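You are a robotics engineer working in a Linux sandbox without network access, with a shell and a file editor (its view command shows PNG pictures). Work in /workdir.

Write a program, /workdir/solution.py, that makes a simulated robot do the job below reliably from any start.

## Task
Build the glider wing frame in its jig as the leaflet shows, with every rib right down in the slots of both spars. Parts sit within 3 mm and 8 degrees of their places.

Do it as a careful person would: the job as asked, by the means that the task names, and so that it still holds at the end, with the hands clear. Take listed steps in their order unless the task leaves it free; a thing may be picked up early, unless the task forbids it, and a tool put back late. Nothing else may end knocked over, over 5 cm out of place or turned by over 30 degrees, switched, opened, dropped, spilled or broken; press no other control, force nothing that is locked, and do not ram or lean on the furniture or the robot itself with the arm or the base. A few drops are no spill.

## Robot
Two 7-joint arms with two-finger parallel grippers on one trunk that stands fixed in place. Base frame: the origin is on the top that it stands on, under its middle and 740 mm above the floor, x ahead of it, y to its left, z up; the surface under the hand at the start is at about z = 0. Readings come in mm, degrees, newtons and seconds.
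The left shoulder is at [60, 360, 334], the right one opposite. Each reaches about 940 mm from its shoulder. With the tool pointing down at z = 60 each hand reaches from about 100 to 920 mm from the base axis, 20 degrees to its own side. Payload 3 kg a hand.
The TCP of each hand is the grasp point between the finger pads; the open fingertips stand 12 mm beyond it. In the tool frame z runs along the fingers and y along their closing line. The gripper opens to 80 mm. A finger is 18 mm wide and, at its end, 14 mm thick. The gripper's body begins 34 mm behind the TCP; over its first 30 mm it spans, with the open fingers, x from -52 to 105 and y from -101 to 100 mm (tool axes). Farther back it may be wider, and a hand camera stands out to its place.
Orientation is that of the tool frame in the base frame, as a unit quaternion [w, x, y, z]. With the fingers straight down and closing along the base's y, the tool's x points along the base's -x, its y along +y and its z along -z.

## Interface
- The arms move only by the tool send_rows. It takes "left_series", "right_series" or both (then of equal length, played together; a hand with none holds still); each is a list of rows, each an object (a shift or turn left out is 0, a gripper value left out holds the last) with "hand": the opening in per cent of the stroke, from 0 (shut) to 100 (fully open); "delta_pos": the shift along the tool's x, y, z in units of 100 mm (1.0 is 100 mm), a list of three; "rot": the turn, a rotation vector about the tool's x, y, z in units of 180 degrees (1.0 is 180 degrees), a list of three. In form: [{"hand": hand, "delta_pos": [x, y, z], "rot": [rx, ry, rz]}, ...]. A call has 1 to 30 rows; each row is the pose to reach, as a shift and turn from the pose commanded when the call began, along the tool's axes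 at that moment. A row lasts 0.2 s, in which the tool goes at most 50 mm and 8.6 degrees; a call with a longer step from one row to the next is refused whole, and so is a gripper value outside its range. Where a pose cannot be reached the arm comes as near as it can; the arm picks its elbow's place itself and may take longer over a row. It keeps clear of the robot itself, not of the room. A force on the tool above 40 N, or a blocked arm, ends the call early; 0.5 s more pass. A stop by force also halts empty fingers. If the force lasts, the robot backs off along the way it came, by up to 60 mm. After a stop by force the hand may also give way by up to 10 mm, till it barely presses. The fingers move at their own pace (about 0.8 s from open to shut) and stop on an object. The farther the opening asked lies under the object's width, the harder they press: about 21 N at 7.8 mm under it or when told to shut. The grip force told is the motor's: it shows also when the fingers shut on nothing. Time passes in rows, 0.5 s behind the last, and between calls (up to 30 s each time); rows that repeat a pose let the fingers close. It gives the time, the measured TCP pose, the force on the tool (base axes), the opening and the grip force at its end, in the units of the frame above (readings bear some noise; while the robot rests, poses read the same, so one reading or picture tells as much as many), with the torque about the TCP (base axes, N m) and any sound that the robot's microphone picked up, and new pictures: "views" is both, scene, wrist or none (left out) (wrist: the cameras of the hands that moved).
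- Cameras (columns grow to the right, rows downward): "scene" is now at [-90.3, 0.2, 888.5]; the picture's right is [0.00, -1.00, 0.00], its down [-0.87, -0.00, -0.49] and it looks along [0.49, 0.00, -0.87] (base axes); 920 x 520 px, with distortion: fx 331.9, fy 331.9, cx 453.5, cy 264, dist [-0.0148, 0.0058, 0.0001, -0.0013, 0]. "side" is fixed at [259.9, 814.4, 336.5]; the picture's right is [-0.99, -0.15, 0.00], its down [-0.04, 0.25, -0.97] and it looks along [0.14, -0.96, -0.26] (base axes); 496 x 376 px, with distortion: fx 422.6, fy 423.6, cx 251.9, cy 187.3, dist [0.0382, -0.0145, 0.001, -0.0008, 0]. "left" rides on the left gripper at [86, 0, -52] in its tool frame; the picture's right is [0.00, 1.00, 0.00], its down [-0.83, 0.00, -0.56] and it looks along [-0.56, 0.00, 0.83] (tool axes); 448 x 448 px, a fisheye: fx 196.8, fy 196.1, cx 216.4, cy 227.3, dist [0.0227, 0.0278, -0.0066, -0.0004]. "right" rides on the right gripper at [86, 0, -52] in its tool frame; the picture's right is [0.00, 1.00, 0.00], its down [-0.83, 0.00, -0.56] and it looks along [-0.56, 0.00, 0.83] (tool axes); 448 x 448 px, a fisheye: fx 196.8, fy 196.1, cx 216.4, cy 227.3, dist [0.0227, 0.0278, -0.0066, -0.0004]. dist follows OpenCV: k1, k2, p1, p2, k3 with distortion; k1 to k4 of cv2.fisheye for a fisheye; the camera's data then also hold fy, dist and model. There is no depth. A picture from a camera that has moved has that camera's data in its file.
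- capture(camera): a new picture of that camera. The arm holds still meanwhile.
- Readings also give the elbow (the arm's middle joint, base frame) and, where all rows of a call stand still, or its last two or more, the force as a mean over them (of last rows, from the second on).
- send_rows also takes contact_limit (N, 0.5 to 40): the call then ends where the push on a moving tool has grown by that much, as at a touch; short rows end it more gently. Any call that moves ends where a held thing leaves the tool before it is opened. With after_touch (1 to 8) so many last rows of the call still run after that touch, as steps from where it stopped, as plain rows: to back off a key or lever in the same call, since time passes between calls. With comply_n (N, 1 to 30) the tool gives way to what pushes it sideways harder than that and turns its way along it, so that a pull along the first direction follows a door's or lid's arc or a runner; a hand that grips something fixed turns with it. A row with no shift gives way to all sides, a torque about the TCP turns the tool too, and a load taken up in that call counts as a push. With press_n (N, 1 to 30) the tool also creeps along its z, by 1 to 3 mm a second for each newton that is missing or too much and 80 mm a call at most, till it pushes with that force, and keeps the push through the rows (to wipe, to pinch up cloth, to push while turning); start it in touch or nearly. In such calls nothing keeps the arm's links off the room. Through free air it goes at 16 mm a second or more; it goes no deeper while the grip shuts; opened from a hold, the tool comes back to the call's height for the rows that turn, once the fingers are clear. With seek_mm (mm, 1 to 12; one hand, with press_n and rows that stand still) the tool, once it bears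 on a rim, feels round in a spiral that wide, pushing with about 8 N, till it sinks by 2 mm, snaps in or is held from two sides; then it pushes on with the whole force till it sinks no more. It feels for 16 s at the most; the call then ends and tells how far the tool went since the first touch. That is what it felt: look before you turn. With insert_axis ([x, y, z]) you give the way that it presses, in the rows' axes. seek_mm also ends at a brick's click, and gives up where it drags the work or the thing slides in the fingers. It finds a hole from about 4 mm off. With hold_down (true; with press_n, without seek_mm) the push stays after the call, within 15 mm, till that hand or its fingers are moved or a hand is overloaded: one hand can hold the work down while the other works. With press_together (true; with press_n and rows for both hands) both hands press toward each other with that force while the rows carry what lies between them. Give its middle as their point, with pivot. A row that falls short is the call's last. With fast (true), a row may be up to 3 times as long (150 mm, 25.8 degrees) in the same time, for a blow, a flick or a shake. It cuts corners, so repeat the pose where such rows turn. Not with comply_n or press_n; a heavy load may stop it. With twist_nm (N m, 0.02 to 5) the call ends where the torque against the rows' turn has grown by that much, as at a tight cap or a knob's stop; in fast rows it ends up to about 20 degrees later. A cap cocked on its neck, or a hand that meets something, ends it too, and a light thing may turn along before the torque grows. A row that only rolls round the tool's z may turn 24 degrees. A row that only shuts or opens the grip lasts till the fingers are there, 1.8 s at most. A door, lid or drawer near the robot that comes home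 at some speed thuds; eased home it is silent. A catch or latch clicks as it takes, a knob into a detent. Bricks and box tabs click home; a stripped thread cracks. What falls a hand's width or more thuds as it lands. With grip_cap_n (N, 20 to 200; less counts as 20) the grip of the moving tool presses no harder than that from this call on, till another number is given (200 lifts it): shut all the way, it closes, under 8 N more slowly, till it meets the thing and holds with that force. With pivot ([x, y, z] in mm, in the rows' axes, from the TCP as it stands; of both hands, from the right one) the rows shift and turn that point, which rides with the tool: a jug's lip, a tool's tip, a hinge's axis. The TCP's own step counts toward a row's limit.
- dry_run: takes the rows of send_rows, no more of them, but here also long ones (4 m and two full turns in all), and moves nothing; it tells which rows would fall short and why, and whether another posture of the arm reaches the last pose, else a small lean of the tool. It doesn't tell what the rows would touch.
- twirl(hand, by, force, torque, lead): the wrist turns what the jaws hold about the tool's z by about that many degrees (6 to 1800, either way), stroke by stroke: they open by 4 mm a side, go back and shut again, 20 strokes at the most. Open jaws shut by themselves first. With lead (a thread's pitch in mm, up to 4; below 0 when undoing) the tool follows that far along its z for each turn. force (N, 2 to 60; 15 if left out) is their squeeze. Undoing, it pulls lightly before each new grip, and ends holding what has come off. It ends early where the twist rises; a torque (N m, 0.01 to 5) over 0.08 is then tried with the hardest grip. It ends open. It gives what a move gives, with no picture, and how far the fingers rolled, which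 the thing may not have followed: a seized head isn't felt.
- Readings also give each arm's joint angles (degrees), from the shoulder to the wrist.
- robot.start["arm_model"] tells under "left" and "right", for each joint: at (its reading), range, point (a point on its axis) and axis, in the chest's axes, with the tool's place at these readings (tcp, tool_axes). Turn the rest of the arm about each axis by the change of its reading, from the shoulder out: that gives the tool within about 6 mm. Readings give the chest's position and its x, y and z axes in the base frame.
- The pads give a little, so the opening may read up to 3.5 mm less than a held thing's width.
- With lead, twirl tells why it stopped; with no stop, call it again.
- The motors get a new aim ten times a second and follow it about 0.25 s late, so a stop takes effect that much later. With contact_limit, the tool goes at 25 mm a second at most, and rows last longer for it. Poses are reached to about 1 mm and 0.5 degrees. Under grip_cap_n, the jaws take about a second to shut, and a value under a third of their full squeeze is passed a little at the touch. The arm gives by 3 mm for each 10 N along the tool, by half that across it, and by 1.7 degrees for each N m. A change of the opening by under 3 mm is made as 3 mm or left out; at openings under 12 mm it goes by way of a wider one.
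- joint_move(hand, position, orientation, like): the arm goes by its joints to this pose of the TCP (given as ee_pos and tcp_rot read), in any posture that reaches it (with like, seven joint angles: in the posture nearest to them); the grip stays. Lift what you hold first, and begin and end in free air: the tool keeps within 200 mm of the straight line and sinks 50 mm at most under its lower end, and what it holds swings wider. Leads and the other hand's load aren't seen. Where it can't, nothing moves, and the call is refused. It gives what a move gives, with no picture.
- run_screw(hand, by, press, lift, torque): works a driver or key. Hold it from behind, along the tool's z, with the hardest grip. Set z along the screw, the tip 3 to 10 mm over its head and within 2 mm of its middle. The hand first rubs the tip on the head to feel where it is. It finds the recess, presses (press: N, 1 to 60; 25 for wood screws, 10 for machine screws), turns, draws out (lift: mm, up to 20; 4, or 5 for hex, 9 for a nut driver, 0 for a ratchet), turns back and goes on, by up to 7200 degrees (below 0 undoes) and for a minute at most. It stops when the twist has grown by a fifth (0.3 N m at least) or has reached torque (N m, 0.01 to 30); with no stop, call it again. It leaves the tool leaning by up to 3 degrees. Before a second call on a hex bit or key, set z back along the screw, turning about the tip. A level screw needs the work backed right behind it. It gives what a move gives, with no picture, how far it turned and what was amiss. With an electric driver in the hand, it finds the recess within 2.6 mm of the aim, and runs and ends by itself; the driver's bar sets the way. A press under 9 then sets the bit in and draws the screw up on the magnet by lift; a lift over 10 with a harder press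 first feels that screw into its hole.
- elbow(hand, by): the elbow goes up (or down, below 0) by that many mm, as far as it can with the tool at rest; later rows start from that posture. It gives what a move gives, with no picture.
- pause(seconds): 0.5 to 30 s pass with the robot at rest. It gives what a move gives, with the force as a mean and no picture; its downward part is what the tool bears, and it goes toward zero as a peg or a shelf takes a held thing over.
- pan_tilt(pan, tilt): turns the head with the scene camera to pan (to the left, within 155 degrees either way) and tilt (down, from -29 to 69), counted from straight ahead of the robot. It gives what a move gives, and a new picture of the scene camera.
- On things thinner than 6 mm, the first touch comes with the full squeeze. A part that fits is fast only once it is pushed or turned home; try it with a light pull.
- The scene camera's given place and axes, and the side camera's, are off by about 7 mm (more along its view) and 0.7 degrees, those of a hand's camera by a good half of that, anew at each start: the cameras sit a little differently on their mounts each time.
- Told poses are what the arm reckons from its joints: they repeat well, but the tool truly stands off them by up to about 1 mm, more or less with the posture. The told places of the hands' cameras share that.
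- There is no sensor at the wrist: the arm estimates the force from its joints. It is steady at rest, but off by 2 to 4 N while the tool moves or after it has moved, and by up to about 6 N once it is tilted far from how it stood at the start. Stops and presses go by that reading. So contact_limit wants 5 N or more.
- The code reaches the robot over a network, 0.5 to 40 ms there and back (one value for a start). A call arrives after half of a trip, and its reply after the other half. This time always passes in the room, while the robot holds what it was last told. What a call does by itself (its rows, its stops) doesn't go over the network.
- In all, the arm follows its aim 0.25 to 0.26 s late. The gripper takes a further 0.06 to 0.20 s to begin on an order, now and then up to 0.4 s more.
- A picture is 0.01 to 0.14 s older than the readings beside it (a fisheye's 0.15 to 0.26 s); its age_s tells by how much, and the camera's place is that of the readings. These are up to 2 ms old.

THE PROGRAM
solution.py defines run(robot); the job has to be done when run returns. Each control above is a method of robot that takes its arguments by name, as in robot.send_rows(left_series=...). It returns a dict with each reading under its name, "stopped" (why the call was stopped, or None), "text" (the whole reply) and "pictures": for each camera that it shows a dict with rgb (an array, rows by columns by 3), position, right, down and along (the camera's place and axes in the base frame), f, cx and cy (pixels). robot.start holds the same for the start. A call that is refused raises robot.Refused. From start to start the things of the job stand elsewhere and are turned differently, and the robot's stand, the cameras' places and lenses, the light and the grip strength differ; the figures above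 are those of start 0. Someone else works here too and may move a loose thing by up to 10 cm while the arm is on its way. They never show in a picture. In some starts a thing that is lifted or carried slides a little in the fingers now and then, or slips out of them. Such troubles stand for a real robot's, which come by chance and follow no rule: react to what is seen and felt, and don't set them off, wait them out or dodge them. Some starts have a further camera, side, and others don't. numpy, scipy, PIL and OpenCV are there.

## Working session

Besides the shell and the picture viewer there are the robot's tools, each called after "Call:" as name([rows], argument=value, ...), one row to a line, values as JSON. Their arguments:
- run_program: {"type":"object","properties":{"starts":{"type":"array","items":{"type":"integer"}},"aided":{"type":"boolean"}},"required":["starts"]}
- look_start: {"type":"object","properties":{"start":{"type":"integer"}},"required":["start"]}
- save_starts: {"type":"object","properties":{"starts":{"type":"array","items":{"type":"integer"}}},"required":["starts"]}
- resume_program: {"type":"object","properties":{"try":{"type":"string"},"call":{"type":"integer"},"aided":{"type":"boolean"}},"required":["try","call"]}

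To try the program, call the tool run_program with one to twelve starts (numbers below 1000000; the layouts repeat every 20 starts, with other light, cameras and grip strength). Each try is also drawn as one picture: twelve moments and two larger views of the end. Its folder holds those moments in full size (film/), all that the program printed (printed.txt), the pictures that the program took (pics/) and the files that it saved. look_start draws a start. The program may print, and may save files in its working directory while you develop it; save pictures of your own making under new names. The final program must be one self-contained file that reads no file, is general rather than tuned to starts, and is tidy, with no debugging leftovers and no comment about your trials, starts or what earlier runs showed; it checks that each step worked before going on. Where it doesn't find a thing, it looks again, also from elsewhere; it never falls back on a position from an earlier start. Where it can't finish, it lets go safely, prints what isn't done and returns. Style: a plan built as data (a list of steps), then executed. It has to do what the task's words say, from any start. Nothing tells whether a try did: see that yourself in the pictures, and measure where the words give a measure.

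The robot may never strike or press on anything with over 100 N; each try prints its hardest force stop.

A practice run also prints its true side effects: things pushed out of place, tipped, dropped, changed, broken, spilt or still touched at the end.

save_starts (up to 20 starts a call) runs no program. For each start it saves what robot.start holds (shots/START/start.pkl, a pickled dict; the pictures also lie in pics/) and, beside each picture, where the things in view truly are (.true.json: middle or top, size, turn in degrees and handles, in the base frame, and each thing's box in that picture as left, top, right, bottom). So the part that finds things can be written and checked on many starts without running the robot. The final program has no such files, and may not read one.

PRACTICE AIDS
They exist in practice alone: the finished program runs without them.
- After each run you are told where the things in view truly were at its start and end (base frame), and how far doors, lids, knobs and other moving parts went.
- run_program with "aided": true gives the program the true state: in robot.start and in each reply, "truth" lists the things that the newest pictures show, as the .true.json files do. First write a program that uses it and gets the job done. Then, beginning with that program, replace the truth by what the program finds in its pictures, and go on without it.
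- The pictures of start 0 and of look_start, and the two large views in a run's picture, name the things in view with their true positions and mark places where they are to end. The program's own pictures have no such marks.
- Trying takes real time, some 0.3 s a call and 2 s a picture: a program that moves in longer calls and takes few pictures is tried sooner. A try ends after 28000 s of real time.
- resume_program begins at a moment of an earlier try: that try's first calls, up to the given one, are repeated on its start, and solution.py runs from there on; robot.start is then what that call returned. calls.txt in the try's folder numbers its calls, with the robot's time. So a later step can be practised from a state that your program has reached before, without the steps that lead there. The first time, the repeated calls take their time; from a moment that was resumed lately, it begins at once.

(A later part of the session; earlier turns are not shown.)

Call:
run_program(starts=[64,65,67,71,72,73])

```text
start 64: the program ran to its end; ended at 996 s after 731 calls; force stops 0; side effects: none; picture: runs/055_start64/film.png
truly, at the start (base frame, mm): main spar middle [521.0, -55.0, 20.0], turned -90.0 degrees; rear spar middle [485.0, -55.0, 17.0], turned -90.0 degrees; wing rib middle [367.0, 290.0, 22.0], turned -90.0 degrees; wing rib middle [375.0, 245.0, 24.0], turned -90.0 degrees; wing rib middle [371.0, 200.0, 23.0], turned -90.0 degrees; wing rib middle [371.0, -310.0, 23.0], turned -90.0 degrees; wing rib middle [367.0, -355.0, 22.0], turned -90.0 degrees; wing rib middle [375.0, -400.0, 24.0], turned -90.0 degrees; carbon tube middle [449.0, -55.0, 14.0], turned -90.0 degrees; servo saddle middle [674.0, -320.0, 20.0], turned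 94.0 degrees; leaflet middle [645.0, -64.0, 133.0], turned -88.0 degrees; balsa carton middle [500.0, 420.0, 30.0], turned 0.0 degrees; film carton middle [500.0, -530.0, 30.0], turned 180.0 degrees
truly, at the end (base frame, mm): main spar middle [255.0, -55.0, 19.0], turned -90.0 degrees; rear spar middle [317.0, -55.0, 16.0], turned -90.0 degrees; wing rib middle [287.0, -205.0, 23.0], turned -90.0 degrees; wing rib middle [295.0, -85.0, 25.0], turned -90.0 degrees; wing rib middle [291.0, -145.0, 24.0], turned -90.0 degrees; wing rib middle [291.0, 35.0, 24.0], turned -90.0 degrees; wing rib middle [287.0, 95.0, 23.0], turned -90.0 degrees; wing rib middle [295.0, -25.0, 25.0], turned -90.0 degrees; carbon tube middle [278.0, -56.0, 32.0], turned -90.0 degrees; servo saddle middle [318.0, -55.0, 29.0], turned 90.0 degrees; balsa carton middle [500.0, 420.0, 30.0], turned 0.0 degrees; film carton middle [500.0, -530.0, 30.0], turned 180.0 degrees; leaflet middle [645.0, -64.0, 133.0], turned -88.0 degrees; clip-in motor middle [525.0, 666.0, 35.0], turned -90.0 degrees
The wing frame is built.

start 65: the program ran to its end; ended at 1000 s after 739 calls; force stops 0; side effects: none; picture: runs/055_start65/film.png
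truly, at the start (base frame, mm): main spar middle [521.0, -55.0, 20.0], turned -90.0 degrees; rear spar middle [485.0, -55.0, 17.0], turned -90.0 degrees; wing rib middle [367.0, 290.0, 22.0], turned -90.0 degrees; wing rib middle [375.0, 245.0, 24.0], turned -90.0 degrees; wing rib middle [371.0, 200.0, 23.0], turned -90.0 degrees; wing rib middle [371.0, -310.0, 23.0], turned -90.0 degrees; wing rib middle [367.0, -355.0, 22.0], turned -90.0 degrees; wing rib middle [375.0, -400.0, 24.0], turned -90.0 degrees; carbon tube middle [449.0, -55.0, 14.0], turned -90.0 degrees; servo saddle middle [674.0, -343.0, 20.0], turned -62.0 degrees; leaflet middle [642.0, -67.0, 133.0], turned -89.0 degrees; balsa carton middle [500.0, 420.0, 30.0], turned 0.0 degrees; film carton middle [500.0, -530.0, 30.0], turned -180.0 degrees
truly, at the end (base frame, mm): main spar middle [255.0, -55.0, 19.0], turned -90.0 degrees; rear spar middle [317.0, -55.0, 16.0], turned -90.0 degrees; wing rib middle [287.0, -205.0, 23.0], turned -90.0 degrees; wing rib middle [295.0, -85.0, 25.0], turned -90.0 degrees; wing rib middle [291.0, -145.0, 24.0], turned -90.0 degrees; wing rib middle [291.0, 35.0, 24.0], turned -90.0 degrees; wing rib middle [287.0, 95.0, 23.0], turned -90.0 degrees; wing rib middle [295.0, -25.0, 25.0], turned -90.0 degrees; carbon tube middle [277.0, -55.0, 32.0], turned -90.0 degrees; servo saddle middle [318.0, -54.0, 29.0], turned -90.0 degrees; balsa carton middle [500.0, 420.0, 30.0], turned 0.0 degrees; film carton middle [500.0, -530.0, 30.0], turned -180.0 degrees; leaflet middle [642.0, -67.0, 133.0], turned -89.0 degrees; clip-in motor middle [524.0, 666.0, 35.0], turned -90.0 degrees
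The wing frame is built.

start 67: the program ran to its end; ended at 1190 s after 840 calls; force stops 1, the hardest at 40 N; side effects: none; picture: runs/055_start67/film.png
truly, at the start (base frame, mm): main spar middle [521.0, -55.0, 20.0], turned -90.0 degrees; rear spar middle [485.0, -55.0, 17.0], turned -90.0 degrees; wing rib middle [367.0, 290.0, 22.0], turned -90.0 degrees; wing rib middle [375.0, 245.0, 24.0], turned -90.0 degrees; wing rib middle [371.0, 200.0, 23.0], turned -90.0 degrees; wing rib middle [371.0, -310.0, 23.0], turned -90.0 degrees; wing rib middle [367.0, -355.0, 22.0], turned -90.0 degrees; wing rib middle [375.0, -400.0, 24.0], turned -90.0 degrees; carbon tube middle [449.0, -55.0, 14.0], turned -90.0 degrees; servo saddle middle [548.0, -330.0, 20.0], turned 124.0 degrees; leaflet middle [639.0, -59.0, 133.0], turned -89.0 degrees; balsa carton middle [500.0, 420.0, 30.0], turned 0.0 degrees; film carton middle [500.0, -530.0, 30.0], turned 180.0 degrees
truly, at the end (base frame, mm): main spar middle [255.0, -55.0, 19.0], turned -90.0 degrees; rear spar middle [317.0, -55.0, 16.0], turned -90.0 degrees; wing rib middle [287.0, -205.0, 23.0], turned -90.0 degrees; wing rib middle [295.0, -85.0, 25.0], turned -90.0 degrees; wing rib middle [291.0, -144.0, 24.0], turned -90.0 degrees; wing rib middle [291.0, 35.0, 24.0], turned -90.0 degrees; wing rib middle [287.0, 96.0, 23.0], turned -90.0 degrees; wing rib middle [295.0, -24.0, 25.0], turned -90.0 degrees; carbon tube middle [277.0, -55.0, 32.0], turned -90.0 degrees; servo saddle middle [317.0, -55.0, 29.0], turned -90.0 degrees; film carton middle [500.0, -530.0, 30.0], turned 180.0 degrees; balsa carton middle [500.0, 420.0, 30.0], turned 0.0 degrees; leaflet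 middle [639.0, -59.0, 133.0], turned -89.0 degrees; clip-in motor middle [525.0, 666.0, 35.0], turned -90.0 degrees
servo saddle astride the rear spar: the servo saddle has slipped out of the fingers
The wing frame is built.

start 71: the program ran to its end; ended at 1009 s after 741 calls; force stops 1, the hardest at 40 N; side effects: none; picture: runs/055_start71/film.png
truly, at the start (base frame, mm): main spar middle [521.0, -55.0, 20.0], turned -90.0 degrees; rear spar middle [485.0, -55.0, 17.0], turned -90.0 degrees; wing rib middle [367.0, 290.0, 22.0], turned -90.0 degrees; wing rib middle [375.0, 245.0, 24.0], turned -90.0 degrees; wing rib middle [371.0, 200.0, 23.0], turned -90.0 degrees; wing rib middle [371.0, -310.0, 23.0], turned -90.0 degrees; wing rib middle [367.0, -355.0, 22.0], turned -90.0 degrees; wing rib middle [375.0, -400.0, 24.0], turned -90.0 degrees; carbon tube middle [441.0, -55.0, 14.0], turned -94.0 degrees; servo saddle middle [626.0, -336.0, 20.0], turned -71.0 degrees; balsa carton middle [500.0, 420.0, 30.0], turned 0.0 degrees; leaflet middle [651.0, -62.0, 133.0], turned -90.0 degrees; film carton middle [500.0, -530.0, 30.0], turned 180.0 degrees
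truly, at the end (base frame, mm): main spar middle [255.0, -55.0, 19.0], turned -90.0 degrees; rear spar middle [317.0, -55.0, 16.0], turned -90.0 degrees; wing rib middle [287.0, -205.0, 23.0], turned -90.0 degrees; wing rib middle [295.0, -85.0, 25.0], turned -90.0 degrees; wing rib middle [291.0, -145.0, 24.0], turned -90.0 degrees; wing rib middle [291.0, 35.0, 24.0], turned -90.0 degrees; wing rib middle [287.0, 95.0, 23.0], turned -90.0 degrees; wing rib middle [295.0, -25.0, 25.0], turned -90.0 degrees; carbon tube middle [278.0, -55.0, 32.0], turned -90.0 degrees; servo saddle middle [318.0, -56.0, 29.0], turned 90.0 degrees; film carton middle [500.0, -530.0, 30.0], turned 180.0 degrees; balsa carton middle [500.0, 420.0, 30.0], turned 0.0 degrees; leaflet middle [651.0, -62.0, 133.0], turned -90.0 degrees; clip-in motor middle [525.0, 666.0, 35.0], turned -90.0 degrees
The wing frame is built.

start 72: the program ran to its end; ended at 1022 s after 761 calls; force stops 0; side effects: none; picture: runs/055_start72/film.png
truly, at the start (base frame, mm): main spar middle [521.0, -55.0, 20.0], turned -90.0 degrees; rear spar middle [485.0, -55.0, 17.0], turned -90.0 degrees; wing rib middle [367.0, 290.0, 22.0], turned -90.0 degrees; wing rib middle [375.0, 245.0, 24.0], turned -90.0 degrees; wing rib middle [371.0, 200.0, 23.0], turned -90.0 degrees; wing rib middle [371.0, -310.0, 23.0], turned -90.0 degrees; wing rib middle [367.0, -355.0, 22.0], turned -90.0 degrees; wing rib middle [375.0, -400.0, 24.0], turned -90.0 degrees; carbon tube middle [432.0, -42.0, 10.0], turned -91.0 degrees; servo saddle middle [617.0, -383.0, 20.0], turned 124.0 degrees; leaflet middle [642.0, -68.0, 133.0], turned -90.0 degrees; balsa carton middle [500.0, 420.0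, 30.0], turned 0.0 degrees; film carton middle [500.0, -530.0, 30.0], turned 180.0 degrees
truly, at the end (base frame, mm): main spar middle [255.0, -55.0, 19.0], turned -90.0 degrees; rear spar middle [317.0, -55.0, 16.0], turned -90.0 degrees; wing rib middle [287.0, -205.0, 23.0], turned -90.0 degrees; wing rib middle [295.0, -85.0, 25.0], turned -90.0 degrees; wing rib middle [291.0, -145.0, 24.0], turned -90.0 degrees; wing rib middle [291.0, 35.0, 24.0], turned -90.0 degrees; wing rib middle [287.0, 95.0, 23.0], turned -90.0 degrees; wing rib middle [295.0, -25.0, 25.0], turned -90.0 degrees; carbon tube middle [277.0, -55.0, 32.0], turned -90.0 degrees; servo saddle middle [316.0, -55.0, 29.0], turned -90.0 degrees; balsa carton middle [500.0, 420.0, 30.0], turned 0.0 degrees; film carton middle [500.0, -530.0, 30.0], turned 180.0 degrees; leaflet middle [642.0, -68.0, 133.0], turned -90.0 degrees; clip-in motor middle [525.0, 666.0, 35.0], turned -90.0 degrees
The wing frame is built.

start 73: the program ran to its end; ended at 987 s after 729 calls; force stops 1, the hardest at 40 N; side effects: none; picture: runs/055_start73/film.png
truly, at the start (base frame, mm): main spar middle [521.0, -55.0, 20.0], turned -90.0 degrees; rear spar middle [485.0, -55.0, 17.0], turned -90.0 degrees; wing rib middle [367.0, 290.0, 22.0], turned -90.0 degrees; wing rib middle [375.0, 245.0, 24.0], turned -90.0 degrees; wing rib middle [371.0, 200.0, 23.0], turned -90.0 degrees; wing rib middle [371.0, -310.0, 23.0], turned -90.0 degrees; wing rib middle [367.0, -355.0, 22.0], turned -90.0 degrees; wing rib middle [375.0, -400.0, 24.0], turned -90.0 degrees; carbon tube middle [449.0, -55.0, 14.0], turned -90.0 degrees; servo saddle middle [632.0, -327.0, 20.0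], turned 85.0 degrees; leaflet middle [647.0, -55.0, 133.0], turned -90.0 degrees; balsa carton middle [500.0, 420.0, 30.0], turned 0.0 degrees; film carton middle [500.0, -530.0, 30.0], turned 180.0 degrees
truly, at the end (base frame, mm): main spar middle [255.0, -55.0, 19.0], turned -90.0 degrees; rear spar middle [317.0, -55.0, 16.0], turned -90.0 degrees; wing rib middle [287.0, -205.0, 23.0], turned -90.0 degrees; wing rib middle [295.0, -85.0, 25.0], turned -90.0 degrees; wing rib middle [291.0, -145.0, 24.0], turned -90.0 degrees; wing rib middle [291.0, 35.0, 24.0], turned -90.0 degrees; wing rib middle [287.0, 95.0, 23.0], turned -90.0 degrees; wing rib middle [295.0, -25.0, 25.0], turned -90.0 degrees; carbon tube middle [278.0, -55.0, 32.0], turned -90.0 degrees; servo saddle middle [317.0, -56.0, 29.0], turned 90.0 degrees; balsa carton middle [500.0, 420.0, 30.0], turned 0.0 degrees; film carton middle [500.0, -530.0, 30.0], turned 180.0 degrees; leaflet middle [647.0, -55.0, 133.0], turned -90.0 degrees; clip-in motor middle [525.0, 666.0, 35.0], turned -90.0 degrees
The wing frame is built.
```

View /workdir/runs/055_start67/film.png

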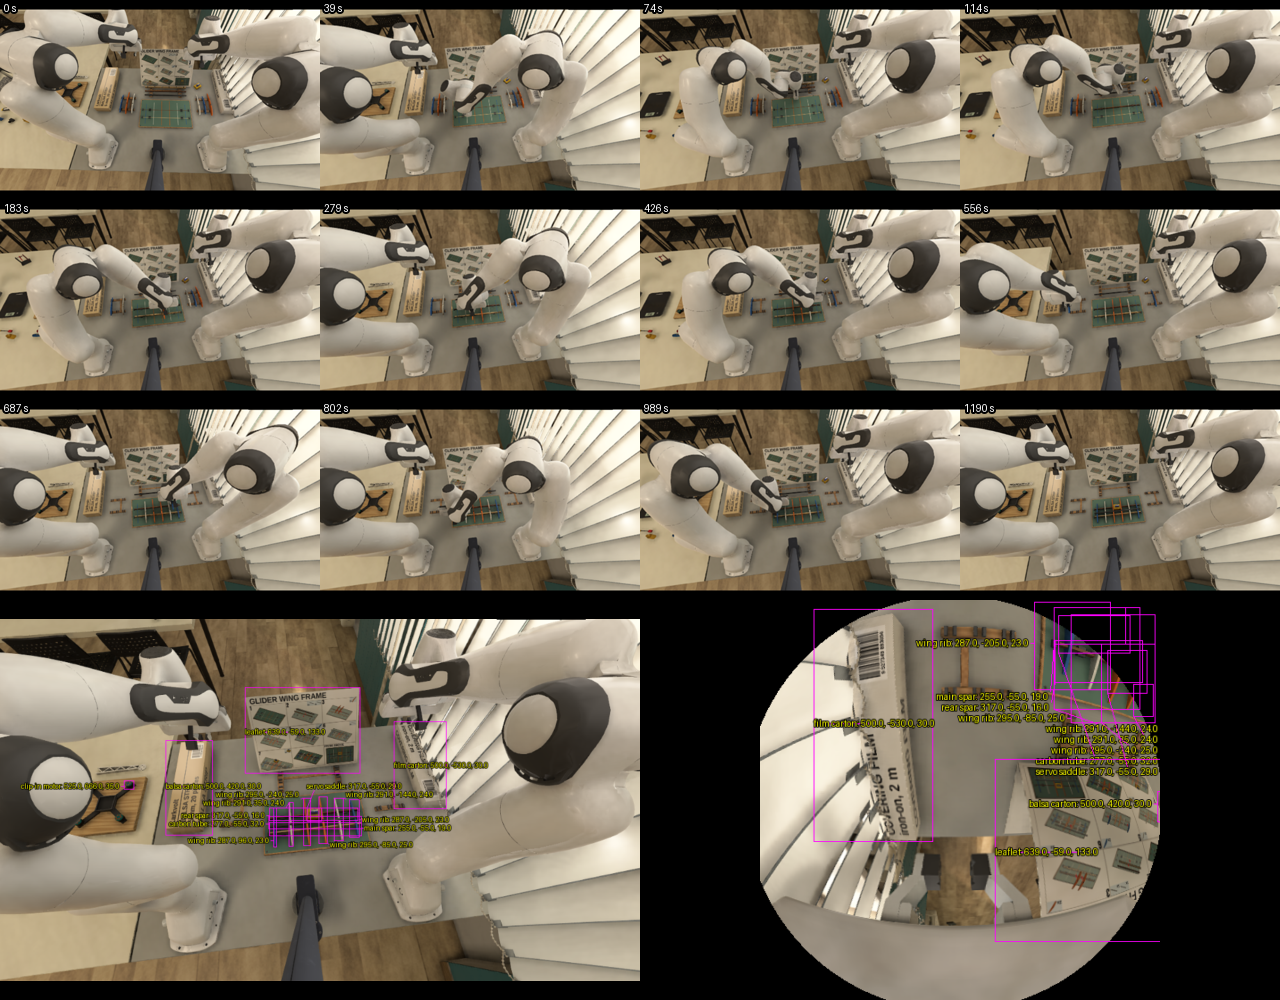

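```bash
cd /workdir && md5sum solution.py; grep -ciE "leant|blocked" runs/055_*/calls.txt; head -5 runs/055_start67/calls.txt | cut -c1-250; grep -hE "stopped|limit" runs/055_*/calls.txt | cut -c1-200 | head -20
```

```text
708d6d6dce01698033b32b96d6f370ae  solution.py
runs/055_start64/calls.txt:0
runs/055_start65/calls.txt:0
runs/055_start67/calls.txt:0
runs/055_start71/calls.txt:0
runs/055_start72/calls.txt:0
runs/055_start73/calls.txt:0
1 1.1 s pan_tilt
2 3.2 s send_rows
3 5.0 s send_rows
4 6.0 s pan_tilt
5 9.8 s send_rows
```

```bash
cd /workdir && md5sum solution.py /tmp/final_v1.py && wc -l solution.py && ls runs | tail -8
```

```text
708d6d6dce01698033b32b96d6f370ae  solution.py
708d6d6dce01698033b32b96d6f370ae  /tmp/final_v1.py
1643 solution.py
054_start40
054_start50
055_start64
055_start65
055_start67
055_start71
055_start72
055_start73
```

Call:
run_program(starts=[60,62,68,70,77,79])

```text
start 60: the program ran to its end; ended at 967 s after 732 calls; force stops 0; side effects: none; picture: runs/056_start60/film.png
truly, at the start (base frame, mm): main spar middle [521.0, -55.0, 20.0], turned -90.0 degrees; rear spar middle [485.0, -55.0, 17.0], turned -90.0 degrees; wing rib middle [367.0, 290.0, 22.0], turned -90.0 degrees; wing rib middle [375.0, 245.0, 24.0], turned -90.0 degrees; wing rib middle [371.0, 200.0, 23.0], turned -90.0 degrees; wing rib middle [371.0, -310.0, 23.0], turned -90.0 degrees; wing rib middle [367.0, -355.0, 22.0], turned -90.0 degrees; wing rib middle [375.0, -400.0, 24.0], turned -90.0 degrees; carbon tube middle [449.0, -55.0, 14.0], turned -90.0 degrees; servo saddle middle [614.0, -389.0, 20.0], turned -166.0 degrees; leaflet middle [649.0, -70.0, 133.0], turned -90.0 degrees; balsa carton middle [500.0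, 420.0, 30.0], turned 0.0 degrees; film carton middle [500.0, -530.0, 30.0], turned -180.0 degrees; clip-in motor middle [524.0, 666.0, 35.0], turned -90.0 degrees
truly, at the end (base frame, mm): main spar middle [255.0, -55.0, 19.0], turned -90.0 degrees; rear spar middle [317.0, -55.0, 16.0], turned -90.0 degrees; wing rib middle [287.0, -206.0, 23.0], turned -90.0 degrees; wing rib middle [295.0, -85.0, 25.0], turned -90.0 degrees; wing rib middle [291.0, -145.0, 24.0], turned -90.0 degrees; wing rib middle [291.0, 35.0, 24.0], turned -90.0 degrees; wing rib middle [287.0, 95.0, 23.0], turned -90.0 degrees; wing rib middle [295.0, -25.0, 25.0], turned -90.0 degrees; carbon tube middle [277.0, -56.0, 32.0], turned -90.0 degrees; servo saddle middle [317.0, -56.0, 29.0], turned -90.0 degrees; balsa carton middle [500.0, 420.0, 30.0], turned 0.0 degrees; film carton middle [500.0, -530.0, 30.0], turned -180.0 degrees; leaflet middle [649.0, -70.0, 133.0], turned -90.0 degrees; clip-in motor middle [524.0, 666.0, 35.0], turned -90.0 degrees
The wing frame is built.

start 62: the program ran to its end; ended at 1017 s after 758 calls; force stops 2, the hardest at 40 N; side effects: none; picture: runs/056_start62/film.png
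truly, at the start (base frame, mm): main spar middle [521.0, -105.0, 20.0], turned -90.0 degrees; rear spar middle [485.0, -105.0, 17.0], turned -90.0 degrees; wing rib middle [367.0, 240.0, 22.0], turned -90.0 degrees; wing rib middle [375.0, 195.0, 24.0], turned -90.0 degrees; wing rib middle [371.0, 150.0, 23.0], turned -90.0 degrees; wing rib middle [371.0, -360.0, 23.0], turned -90.0 degrees; wing rib middle [367.0, -405.0, 22.0], turned -90.0 degrees; wing rib middle [375.0, -450.0, 24.0], turned -90.0 degrees; carbon tube middle [449.0, -105.0, 14.0], turned -90.0 degrees; servo saddle middle [582.0, -460.0, 20.0], turned -132.0 degrees; leaflet middle [644.0, -97.0, 133.0], turned -91.0 degrees; film carton middle [500.0, -580.0, 30.0], turned 180.0 degrees; balsa carton middle [500.0, 370.0, 30.0], turned 0.0 degrees
truly, at the end (base frame, mm): main spar middle [255.0, -105.0, 19.0], turned -90.0 degrees; rear spar middle [317.0, -105.0, 16.0], turned -90.0 degrees; wing rib middle [287.0, -255.0, 23.0], turned -90.0 degrees; wing rib middle [295.0, -135.0, 25.0], turned -90.0 degrees; wing rib middle [291.0, -195.0, 24.0], turned -90.0 degrees; wing rib middle [291.0, -15.0, 24.0], turned -90.0 degrees; wing rib middle [287.0, 45.0, 23.0], turned -90.0 degrees; wing rib middle [295.0, -75.0, 25.0], turned -90.0 degrees; carbon tube middle [277.0, -104.0, 32.0], turned -90.0 degrees; servo saddle middle [317.0, -105.0, 29.0], turned -90.0 degrees; film carton middle [500.0, -580.0, 30.0], turned 180.0 degrees; balsa carton middle [500.0, 370.0, 30.0], turned 0.0 degrees; leaflet middle [644.0, -97.0, 133.0], turned -91.0 degrees; clip-in motor middle [524.0, 616.0, 35.0], turned -90.0 degrees
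The wing frame is built.

start 68: the program ran to its end; ended at 1014 s after 772 calls; force stops 0; side effects: none; picture: runs/056_start68/film.png
truly, at the start (base frame, mm): main spar middle [521.0, -105.0, 20.0], turned -90.0 degrees; rear spar middle [485.0, -105.0, 17.0], turned -90.0 degrees; wing rib middle [367.0, 240.0, 22.0], turned -90.0 degrees; wing rib middle [375.0, 195.0, 24.0], turned -90.0 degrees; wing rib middle [371.0, 150.0, 23.0], turned -90.0 degrees; wing rib middle [371.0, -360.0, 23.0], turned -90.0 degrees; wing rib middle [367.0, -405.0, 22.0], turned -90.0 degrees; wing rib middle [375.0, -450.0, 24.0], turned -90.0 degrees; carbon tube middle [449.0, -105.0, 14.0], turned -90.0 degrees; servo saddle middle [624.0, -374.0, 20.0], turned -41.0 degrees; balsa carton middle [500.0, 370.0, 30.0], turned 0.0 degrees; leaflet middle [637.0, -94.0, 133.0], turned -91.0 degrees
truly, at the end (base frame, mm): main spar middle [255.0, -105.0, 19.0], turned -90.0 degrees; rear spar middle [317.0, -105.0, 16.0], turned -90.0 degrees; wing rib middle [287.0, -255.0, 23.0], turned -90.0 degrees; wing rib middle [295.0, -135.0, 25.0], turned -90.0 degrees; wing rib middle [291.0, -195.0, 24.0], turned -90.0 degrees; wing rib middle [291.0, -15.0, 24.0], turned -90.0 degrees; wing rib middle [287.0, 45.0, 23.0], turned -90.0 degrees; wing rib middle [295.0, -75.0, 25.0], turned -90.0 degrees; carbon tube middle [277.0, -104.0, 32.0], turned -90.0 degrees; servo saddle middle [317.0, -105.0, 29.0], turned -90.0 degrees; film carton middle [500.0, -580.0, 30.0], turned -180.0 degrees; balsa carton middle [500.0, 370.0, 30.0], turned 0.0 degrees; leaflet middle [637.0, -94.0, 133.0], turned -91.0 degrees; clip-in motor middle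 [524.0, 616.0, 35.0], turned -90.0 degrees
The wing frame is built.

start 70: the program ran to its end; ended at 1121 s after 819 calls; force stops 0; side effects: none; picture: runs/056_start70/film.png
truly, at the start (base frame, mm): main spar middle [521.0, -55.0, 20.0], turned -90.0 degrees; rear spar middle [485.0, -55.0, 17.0], turned -90.0 degrees; wing rib middle [367.0, 290.0, 22.0], turned -90.0 degrees; wing rib middle [375.0, 245.0, 24.0], turned -90.0 degrees; wing rib middle [371.0, 200.0, 23.0], turned -90.0 degrees; wing rib middle [371.0, -310.0, 23.0], turned -90.0 degrees; wing rib middle [367.0, -355.0, 22.0], turned -90.0 degrees; wing rib middle [375.0, -400.0, 24.0], turned -90.0 degrees; carbon tube middle [449.0, -55.0, 14.0], turned -90.0 degrees; servo saddle middle [674.0, -316.0, 20.0], turned 159.0 degrees; leaflet middle [641.0, -30.0, 133.0], turned -90.0 degrees; balsa carton middle [500.0, 420.0, 30.0], turned 0.0 degrees; film carton middle [500.0, -530.0, 30.0], turned -180.0 degrees
truly, at the end (base frame, mm): main spar middle [255.0, -55.0, 19.0], turned -90.0 degrees; rear spar middle [317.0, -55.0, 16.0], turned -90.0 degrees; wing rib middle [287.0, -205.0, 23.0], turned -90.0 degrees; wing rib middle [295.0, -85.0, 25.0], turned -90.0 degrees; wing rib middle [291.0, -145.0, 24.0], turned -90.0 degrees; wing rib middle [291.0, 35.0, 24.0], turned -90.0 degrees; wing rib middle [287.0, 95.0, 23.0], turned -90.0 degrees; wing rib middle [295.0, -25.0, 25.0], turned -90.0 degrees; carbon tube middle [277.0, -55.0, 32.0], turned -90.0 degrees; servo saddle middle [317.0, -55.0, 29.0], turned 90.0 degrees; film carton middle [500.0, -530.0, 30.0], turned -180.0 degrees; balsa carton middle [500.0, 420.0, 30.0], turned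 0.0 degrees; leaflet middle [641.0, -30.0, 133.0], turned -90.0 degrees; clip-in motor middle [524.0, 666.0, 35.0], turned -90.0 degrees
The wing frame is built.

start 77: the program ran to its end; ended at 1032 s after 759 calls; force stops 0; side effects: none; picture: runs/056_start77/film.png
truly, at the start (base frame, mm): main spar middle [521.0, -55.0, 20.0], turned -90.0 degrees; rear spar middle [485.0, -55.0, 17.0], turned -90.0 degrees; wing rib middle [367.0, 290.0, 22.0], turned -90.0 degrees; wing rib middle [375.0, 245.0, 24.0], turned -90.0 degrees; wing rib middle [371.0, 200.0, 23.0], turned -90.0 degrees; wing rib middle [371.0, -310.0, 23.0], turned -90.0 degrees; wing rib middle [367.0, -355.0, 22.0], turned -90.0 degrees; wing rib middle [375.0, -400.0, 24.0], turned -90.0 degrees; carbon tube middle [449.0, -55.0, 14.0], turned -90.0 degrees; servo saddle middle [569.0, -339.0, 20.0], turned -18.0 degrees; balsa carton middle [500.0, 420.0, 30.0], turned 0.0 degrees; leaflet middle [651.0, -70.0, 133.0], turned -91.0 degrees; film carton middle [500.0, -530.0, 30.0], turned -180.0 degrees
truly, at the end (base frame, mm): main spar middle [255.0, -55.0, 19.0], turned -90.0 degrees; rear spar middle [317.0, -55.0, 16.0], turned -90.0 degrees; wing rib middle [287.0, -205.0, 23.0], turned -90.0 degrees; wing rib middle [295.0, -85.0, 25.0], turned -90.0 degrees; wing rib middle [291.0, -145.0, 24.0], turned -90.0 degrees; wing rib middle [291.0, 35.0, 24.0], turned -90.0 degrees; wing rib middle [287.0, 95.0, 23.0], turned -90.0 degrees; wing rib middle [295.0, -25.0, 25.0], turned -90.0 degrees; carbon tube middle [278.0, -54.0, 32.0], turned -90.0 degrees; servo saddle middle [318.0, -55.0, 29.0], turned 90.0 degrees; film carton middle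 [500.0, -530.0, 30.0], turned -180.0 degrees; balsa carton middle [500.0, 420.0, 30.0], turned 0.0 degrees; leaflet middle [651.0, -70.0, 133.0], turned -91.0 degrees; clip-in motor middle [524.0, 666.0, 35.0], turned -90.0 degrees
The wing frame is built.

start 79: the program ran to its end; ended at 1003 s after 744 calls; force stops 0; side effects: none; picture: runs/056_start79/film.png
truly, at the start (base frame, mm): main spar middle [521.0, -55.0, 20.0], turned -90.0 degrees; rear spar middle [485.0, -55.0, 17.0], turned -90.0 degrees; wing rib middle [367.0, 290.0, 22.0], turned -90.0 degrees; wing rib middle [375.0, 245.0, 24.0], turned -90.0 degrees; wing rib middle [371.0, 200.0, 23.0], turned -90.0 degrees; wing rib middle [371.0, -310.0, 23.0], turned -90.0 degrees; wing rib middle [367.0, -355.0, 22.0], turned -90.0 degrees; wing rib middle [375.0, -400.0, 24.0], turned -90.0 degrees; carbon tube middle [449.0, -55.0, 14.0], turned -90.0 degrees; servo saddle middle [625.0, -228.0, 20.0], turned 13.0 degrees; balsa carton middle [500.0, 420.0, 30.0], turned 0.0 degrees; leaflet middle [647.0, 44.0, 133.0], turned -90.0 degrees; film carton middle [500.0, -530.0, 30.0], turned -180.0 degrees
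truly, at the end (base frame, mm): main spar middle [255.0, -55.0, 19.0], turned -90.0 degrees; rear spar middle [317.0, -55.0, 16.0], turned -90.0 degrees; wing rib middle [287.0, -205.0, 23.0], turned -90.0 degrees; wing rib middle [295.0, -85.0, 25.0], turned -90.0 degrees; wing rib middle [291.0, -145.0, 24.0], turned -90.0 degrees; wing rib middle [291.0, 35.0, 24.0], turned -90.0 degrees; wing rib middle [287.0, 95.0, 23.0], turned -90.0 degrees; wing rib middle [295.0, -25.0, 25.0], turned -90.0 degrees; carbon tube middle [277.0, -55.0, 32.0], turned -90.0 degrees; servo saddle middle [317.0, -54.0, 29.0], turned 90.0 degrees; balsa carton middle [500.0, 420.0, 30.0], turned 0.0 degrees; film carton middle [500.0, -530.0, 30.0], turned -180.0 degrees; leaflet middle [647.0, 44.0, 133.0], turned -90.0 degrees; clip-in motor middle [524.0, 666.0, 35.0], turned -90.0 degrees
The wing frame is built.
```

View /workdir/runs/056_start62/film.png

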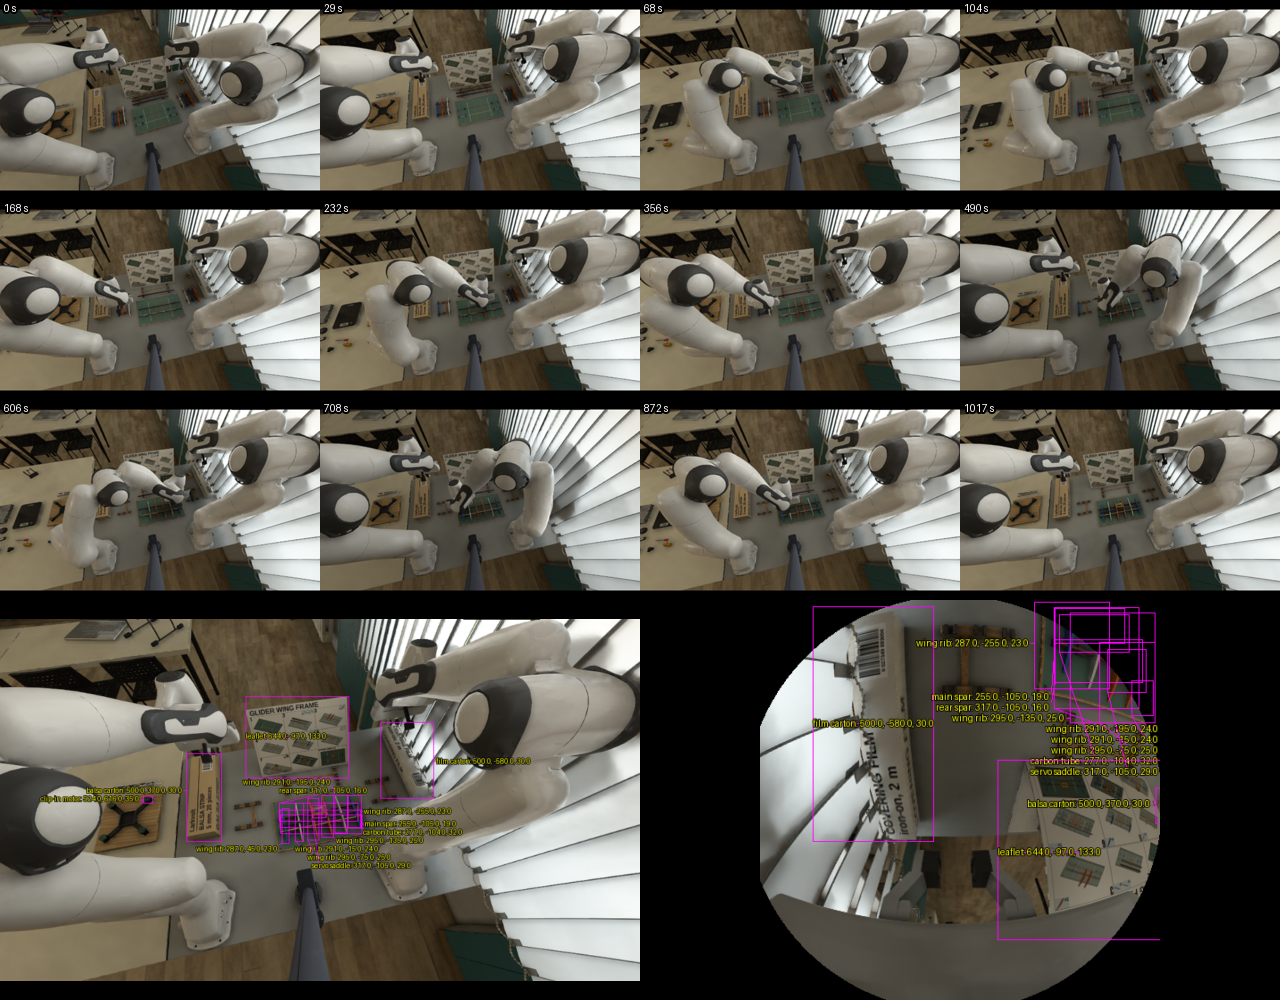

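```bash
cd /workdir && for d in runs/056_*; do echo == $d; cat $d/printed.txt; done; head -5 runs/056_start62/calls.txt; grep -n -i -E "stop|force" runs/056_start62/calls.txt | head
```

```text
== runs/056_start60
The wing frame is built.
== runs/056_start62
The wing frame is built.
== runs/056_start68
The wing frame is built.
== runs/056_start70
The wing frame is built.
== runs/056_start77
The wing frame is built.
== runs/056_start79
The wing frame is built.
1 1.2 s pan_tilt
2 3.2 s send_rows
3 4.7 s send_rows
4 5.9 s pan_tilt
5 9.7 s send_rows
```

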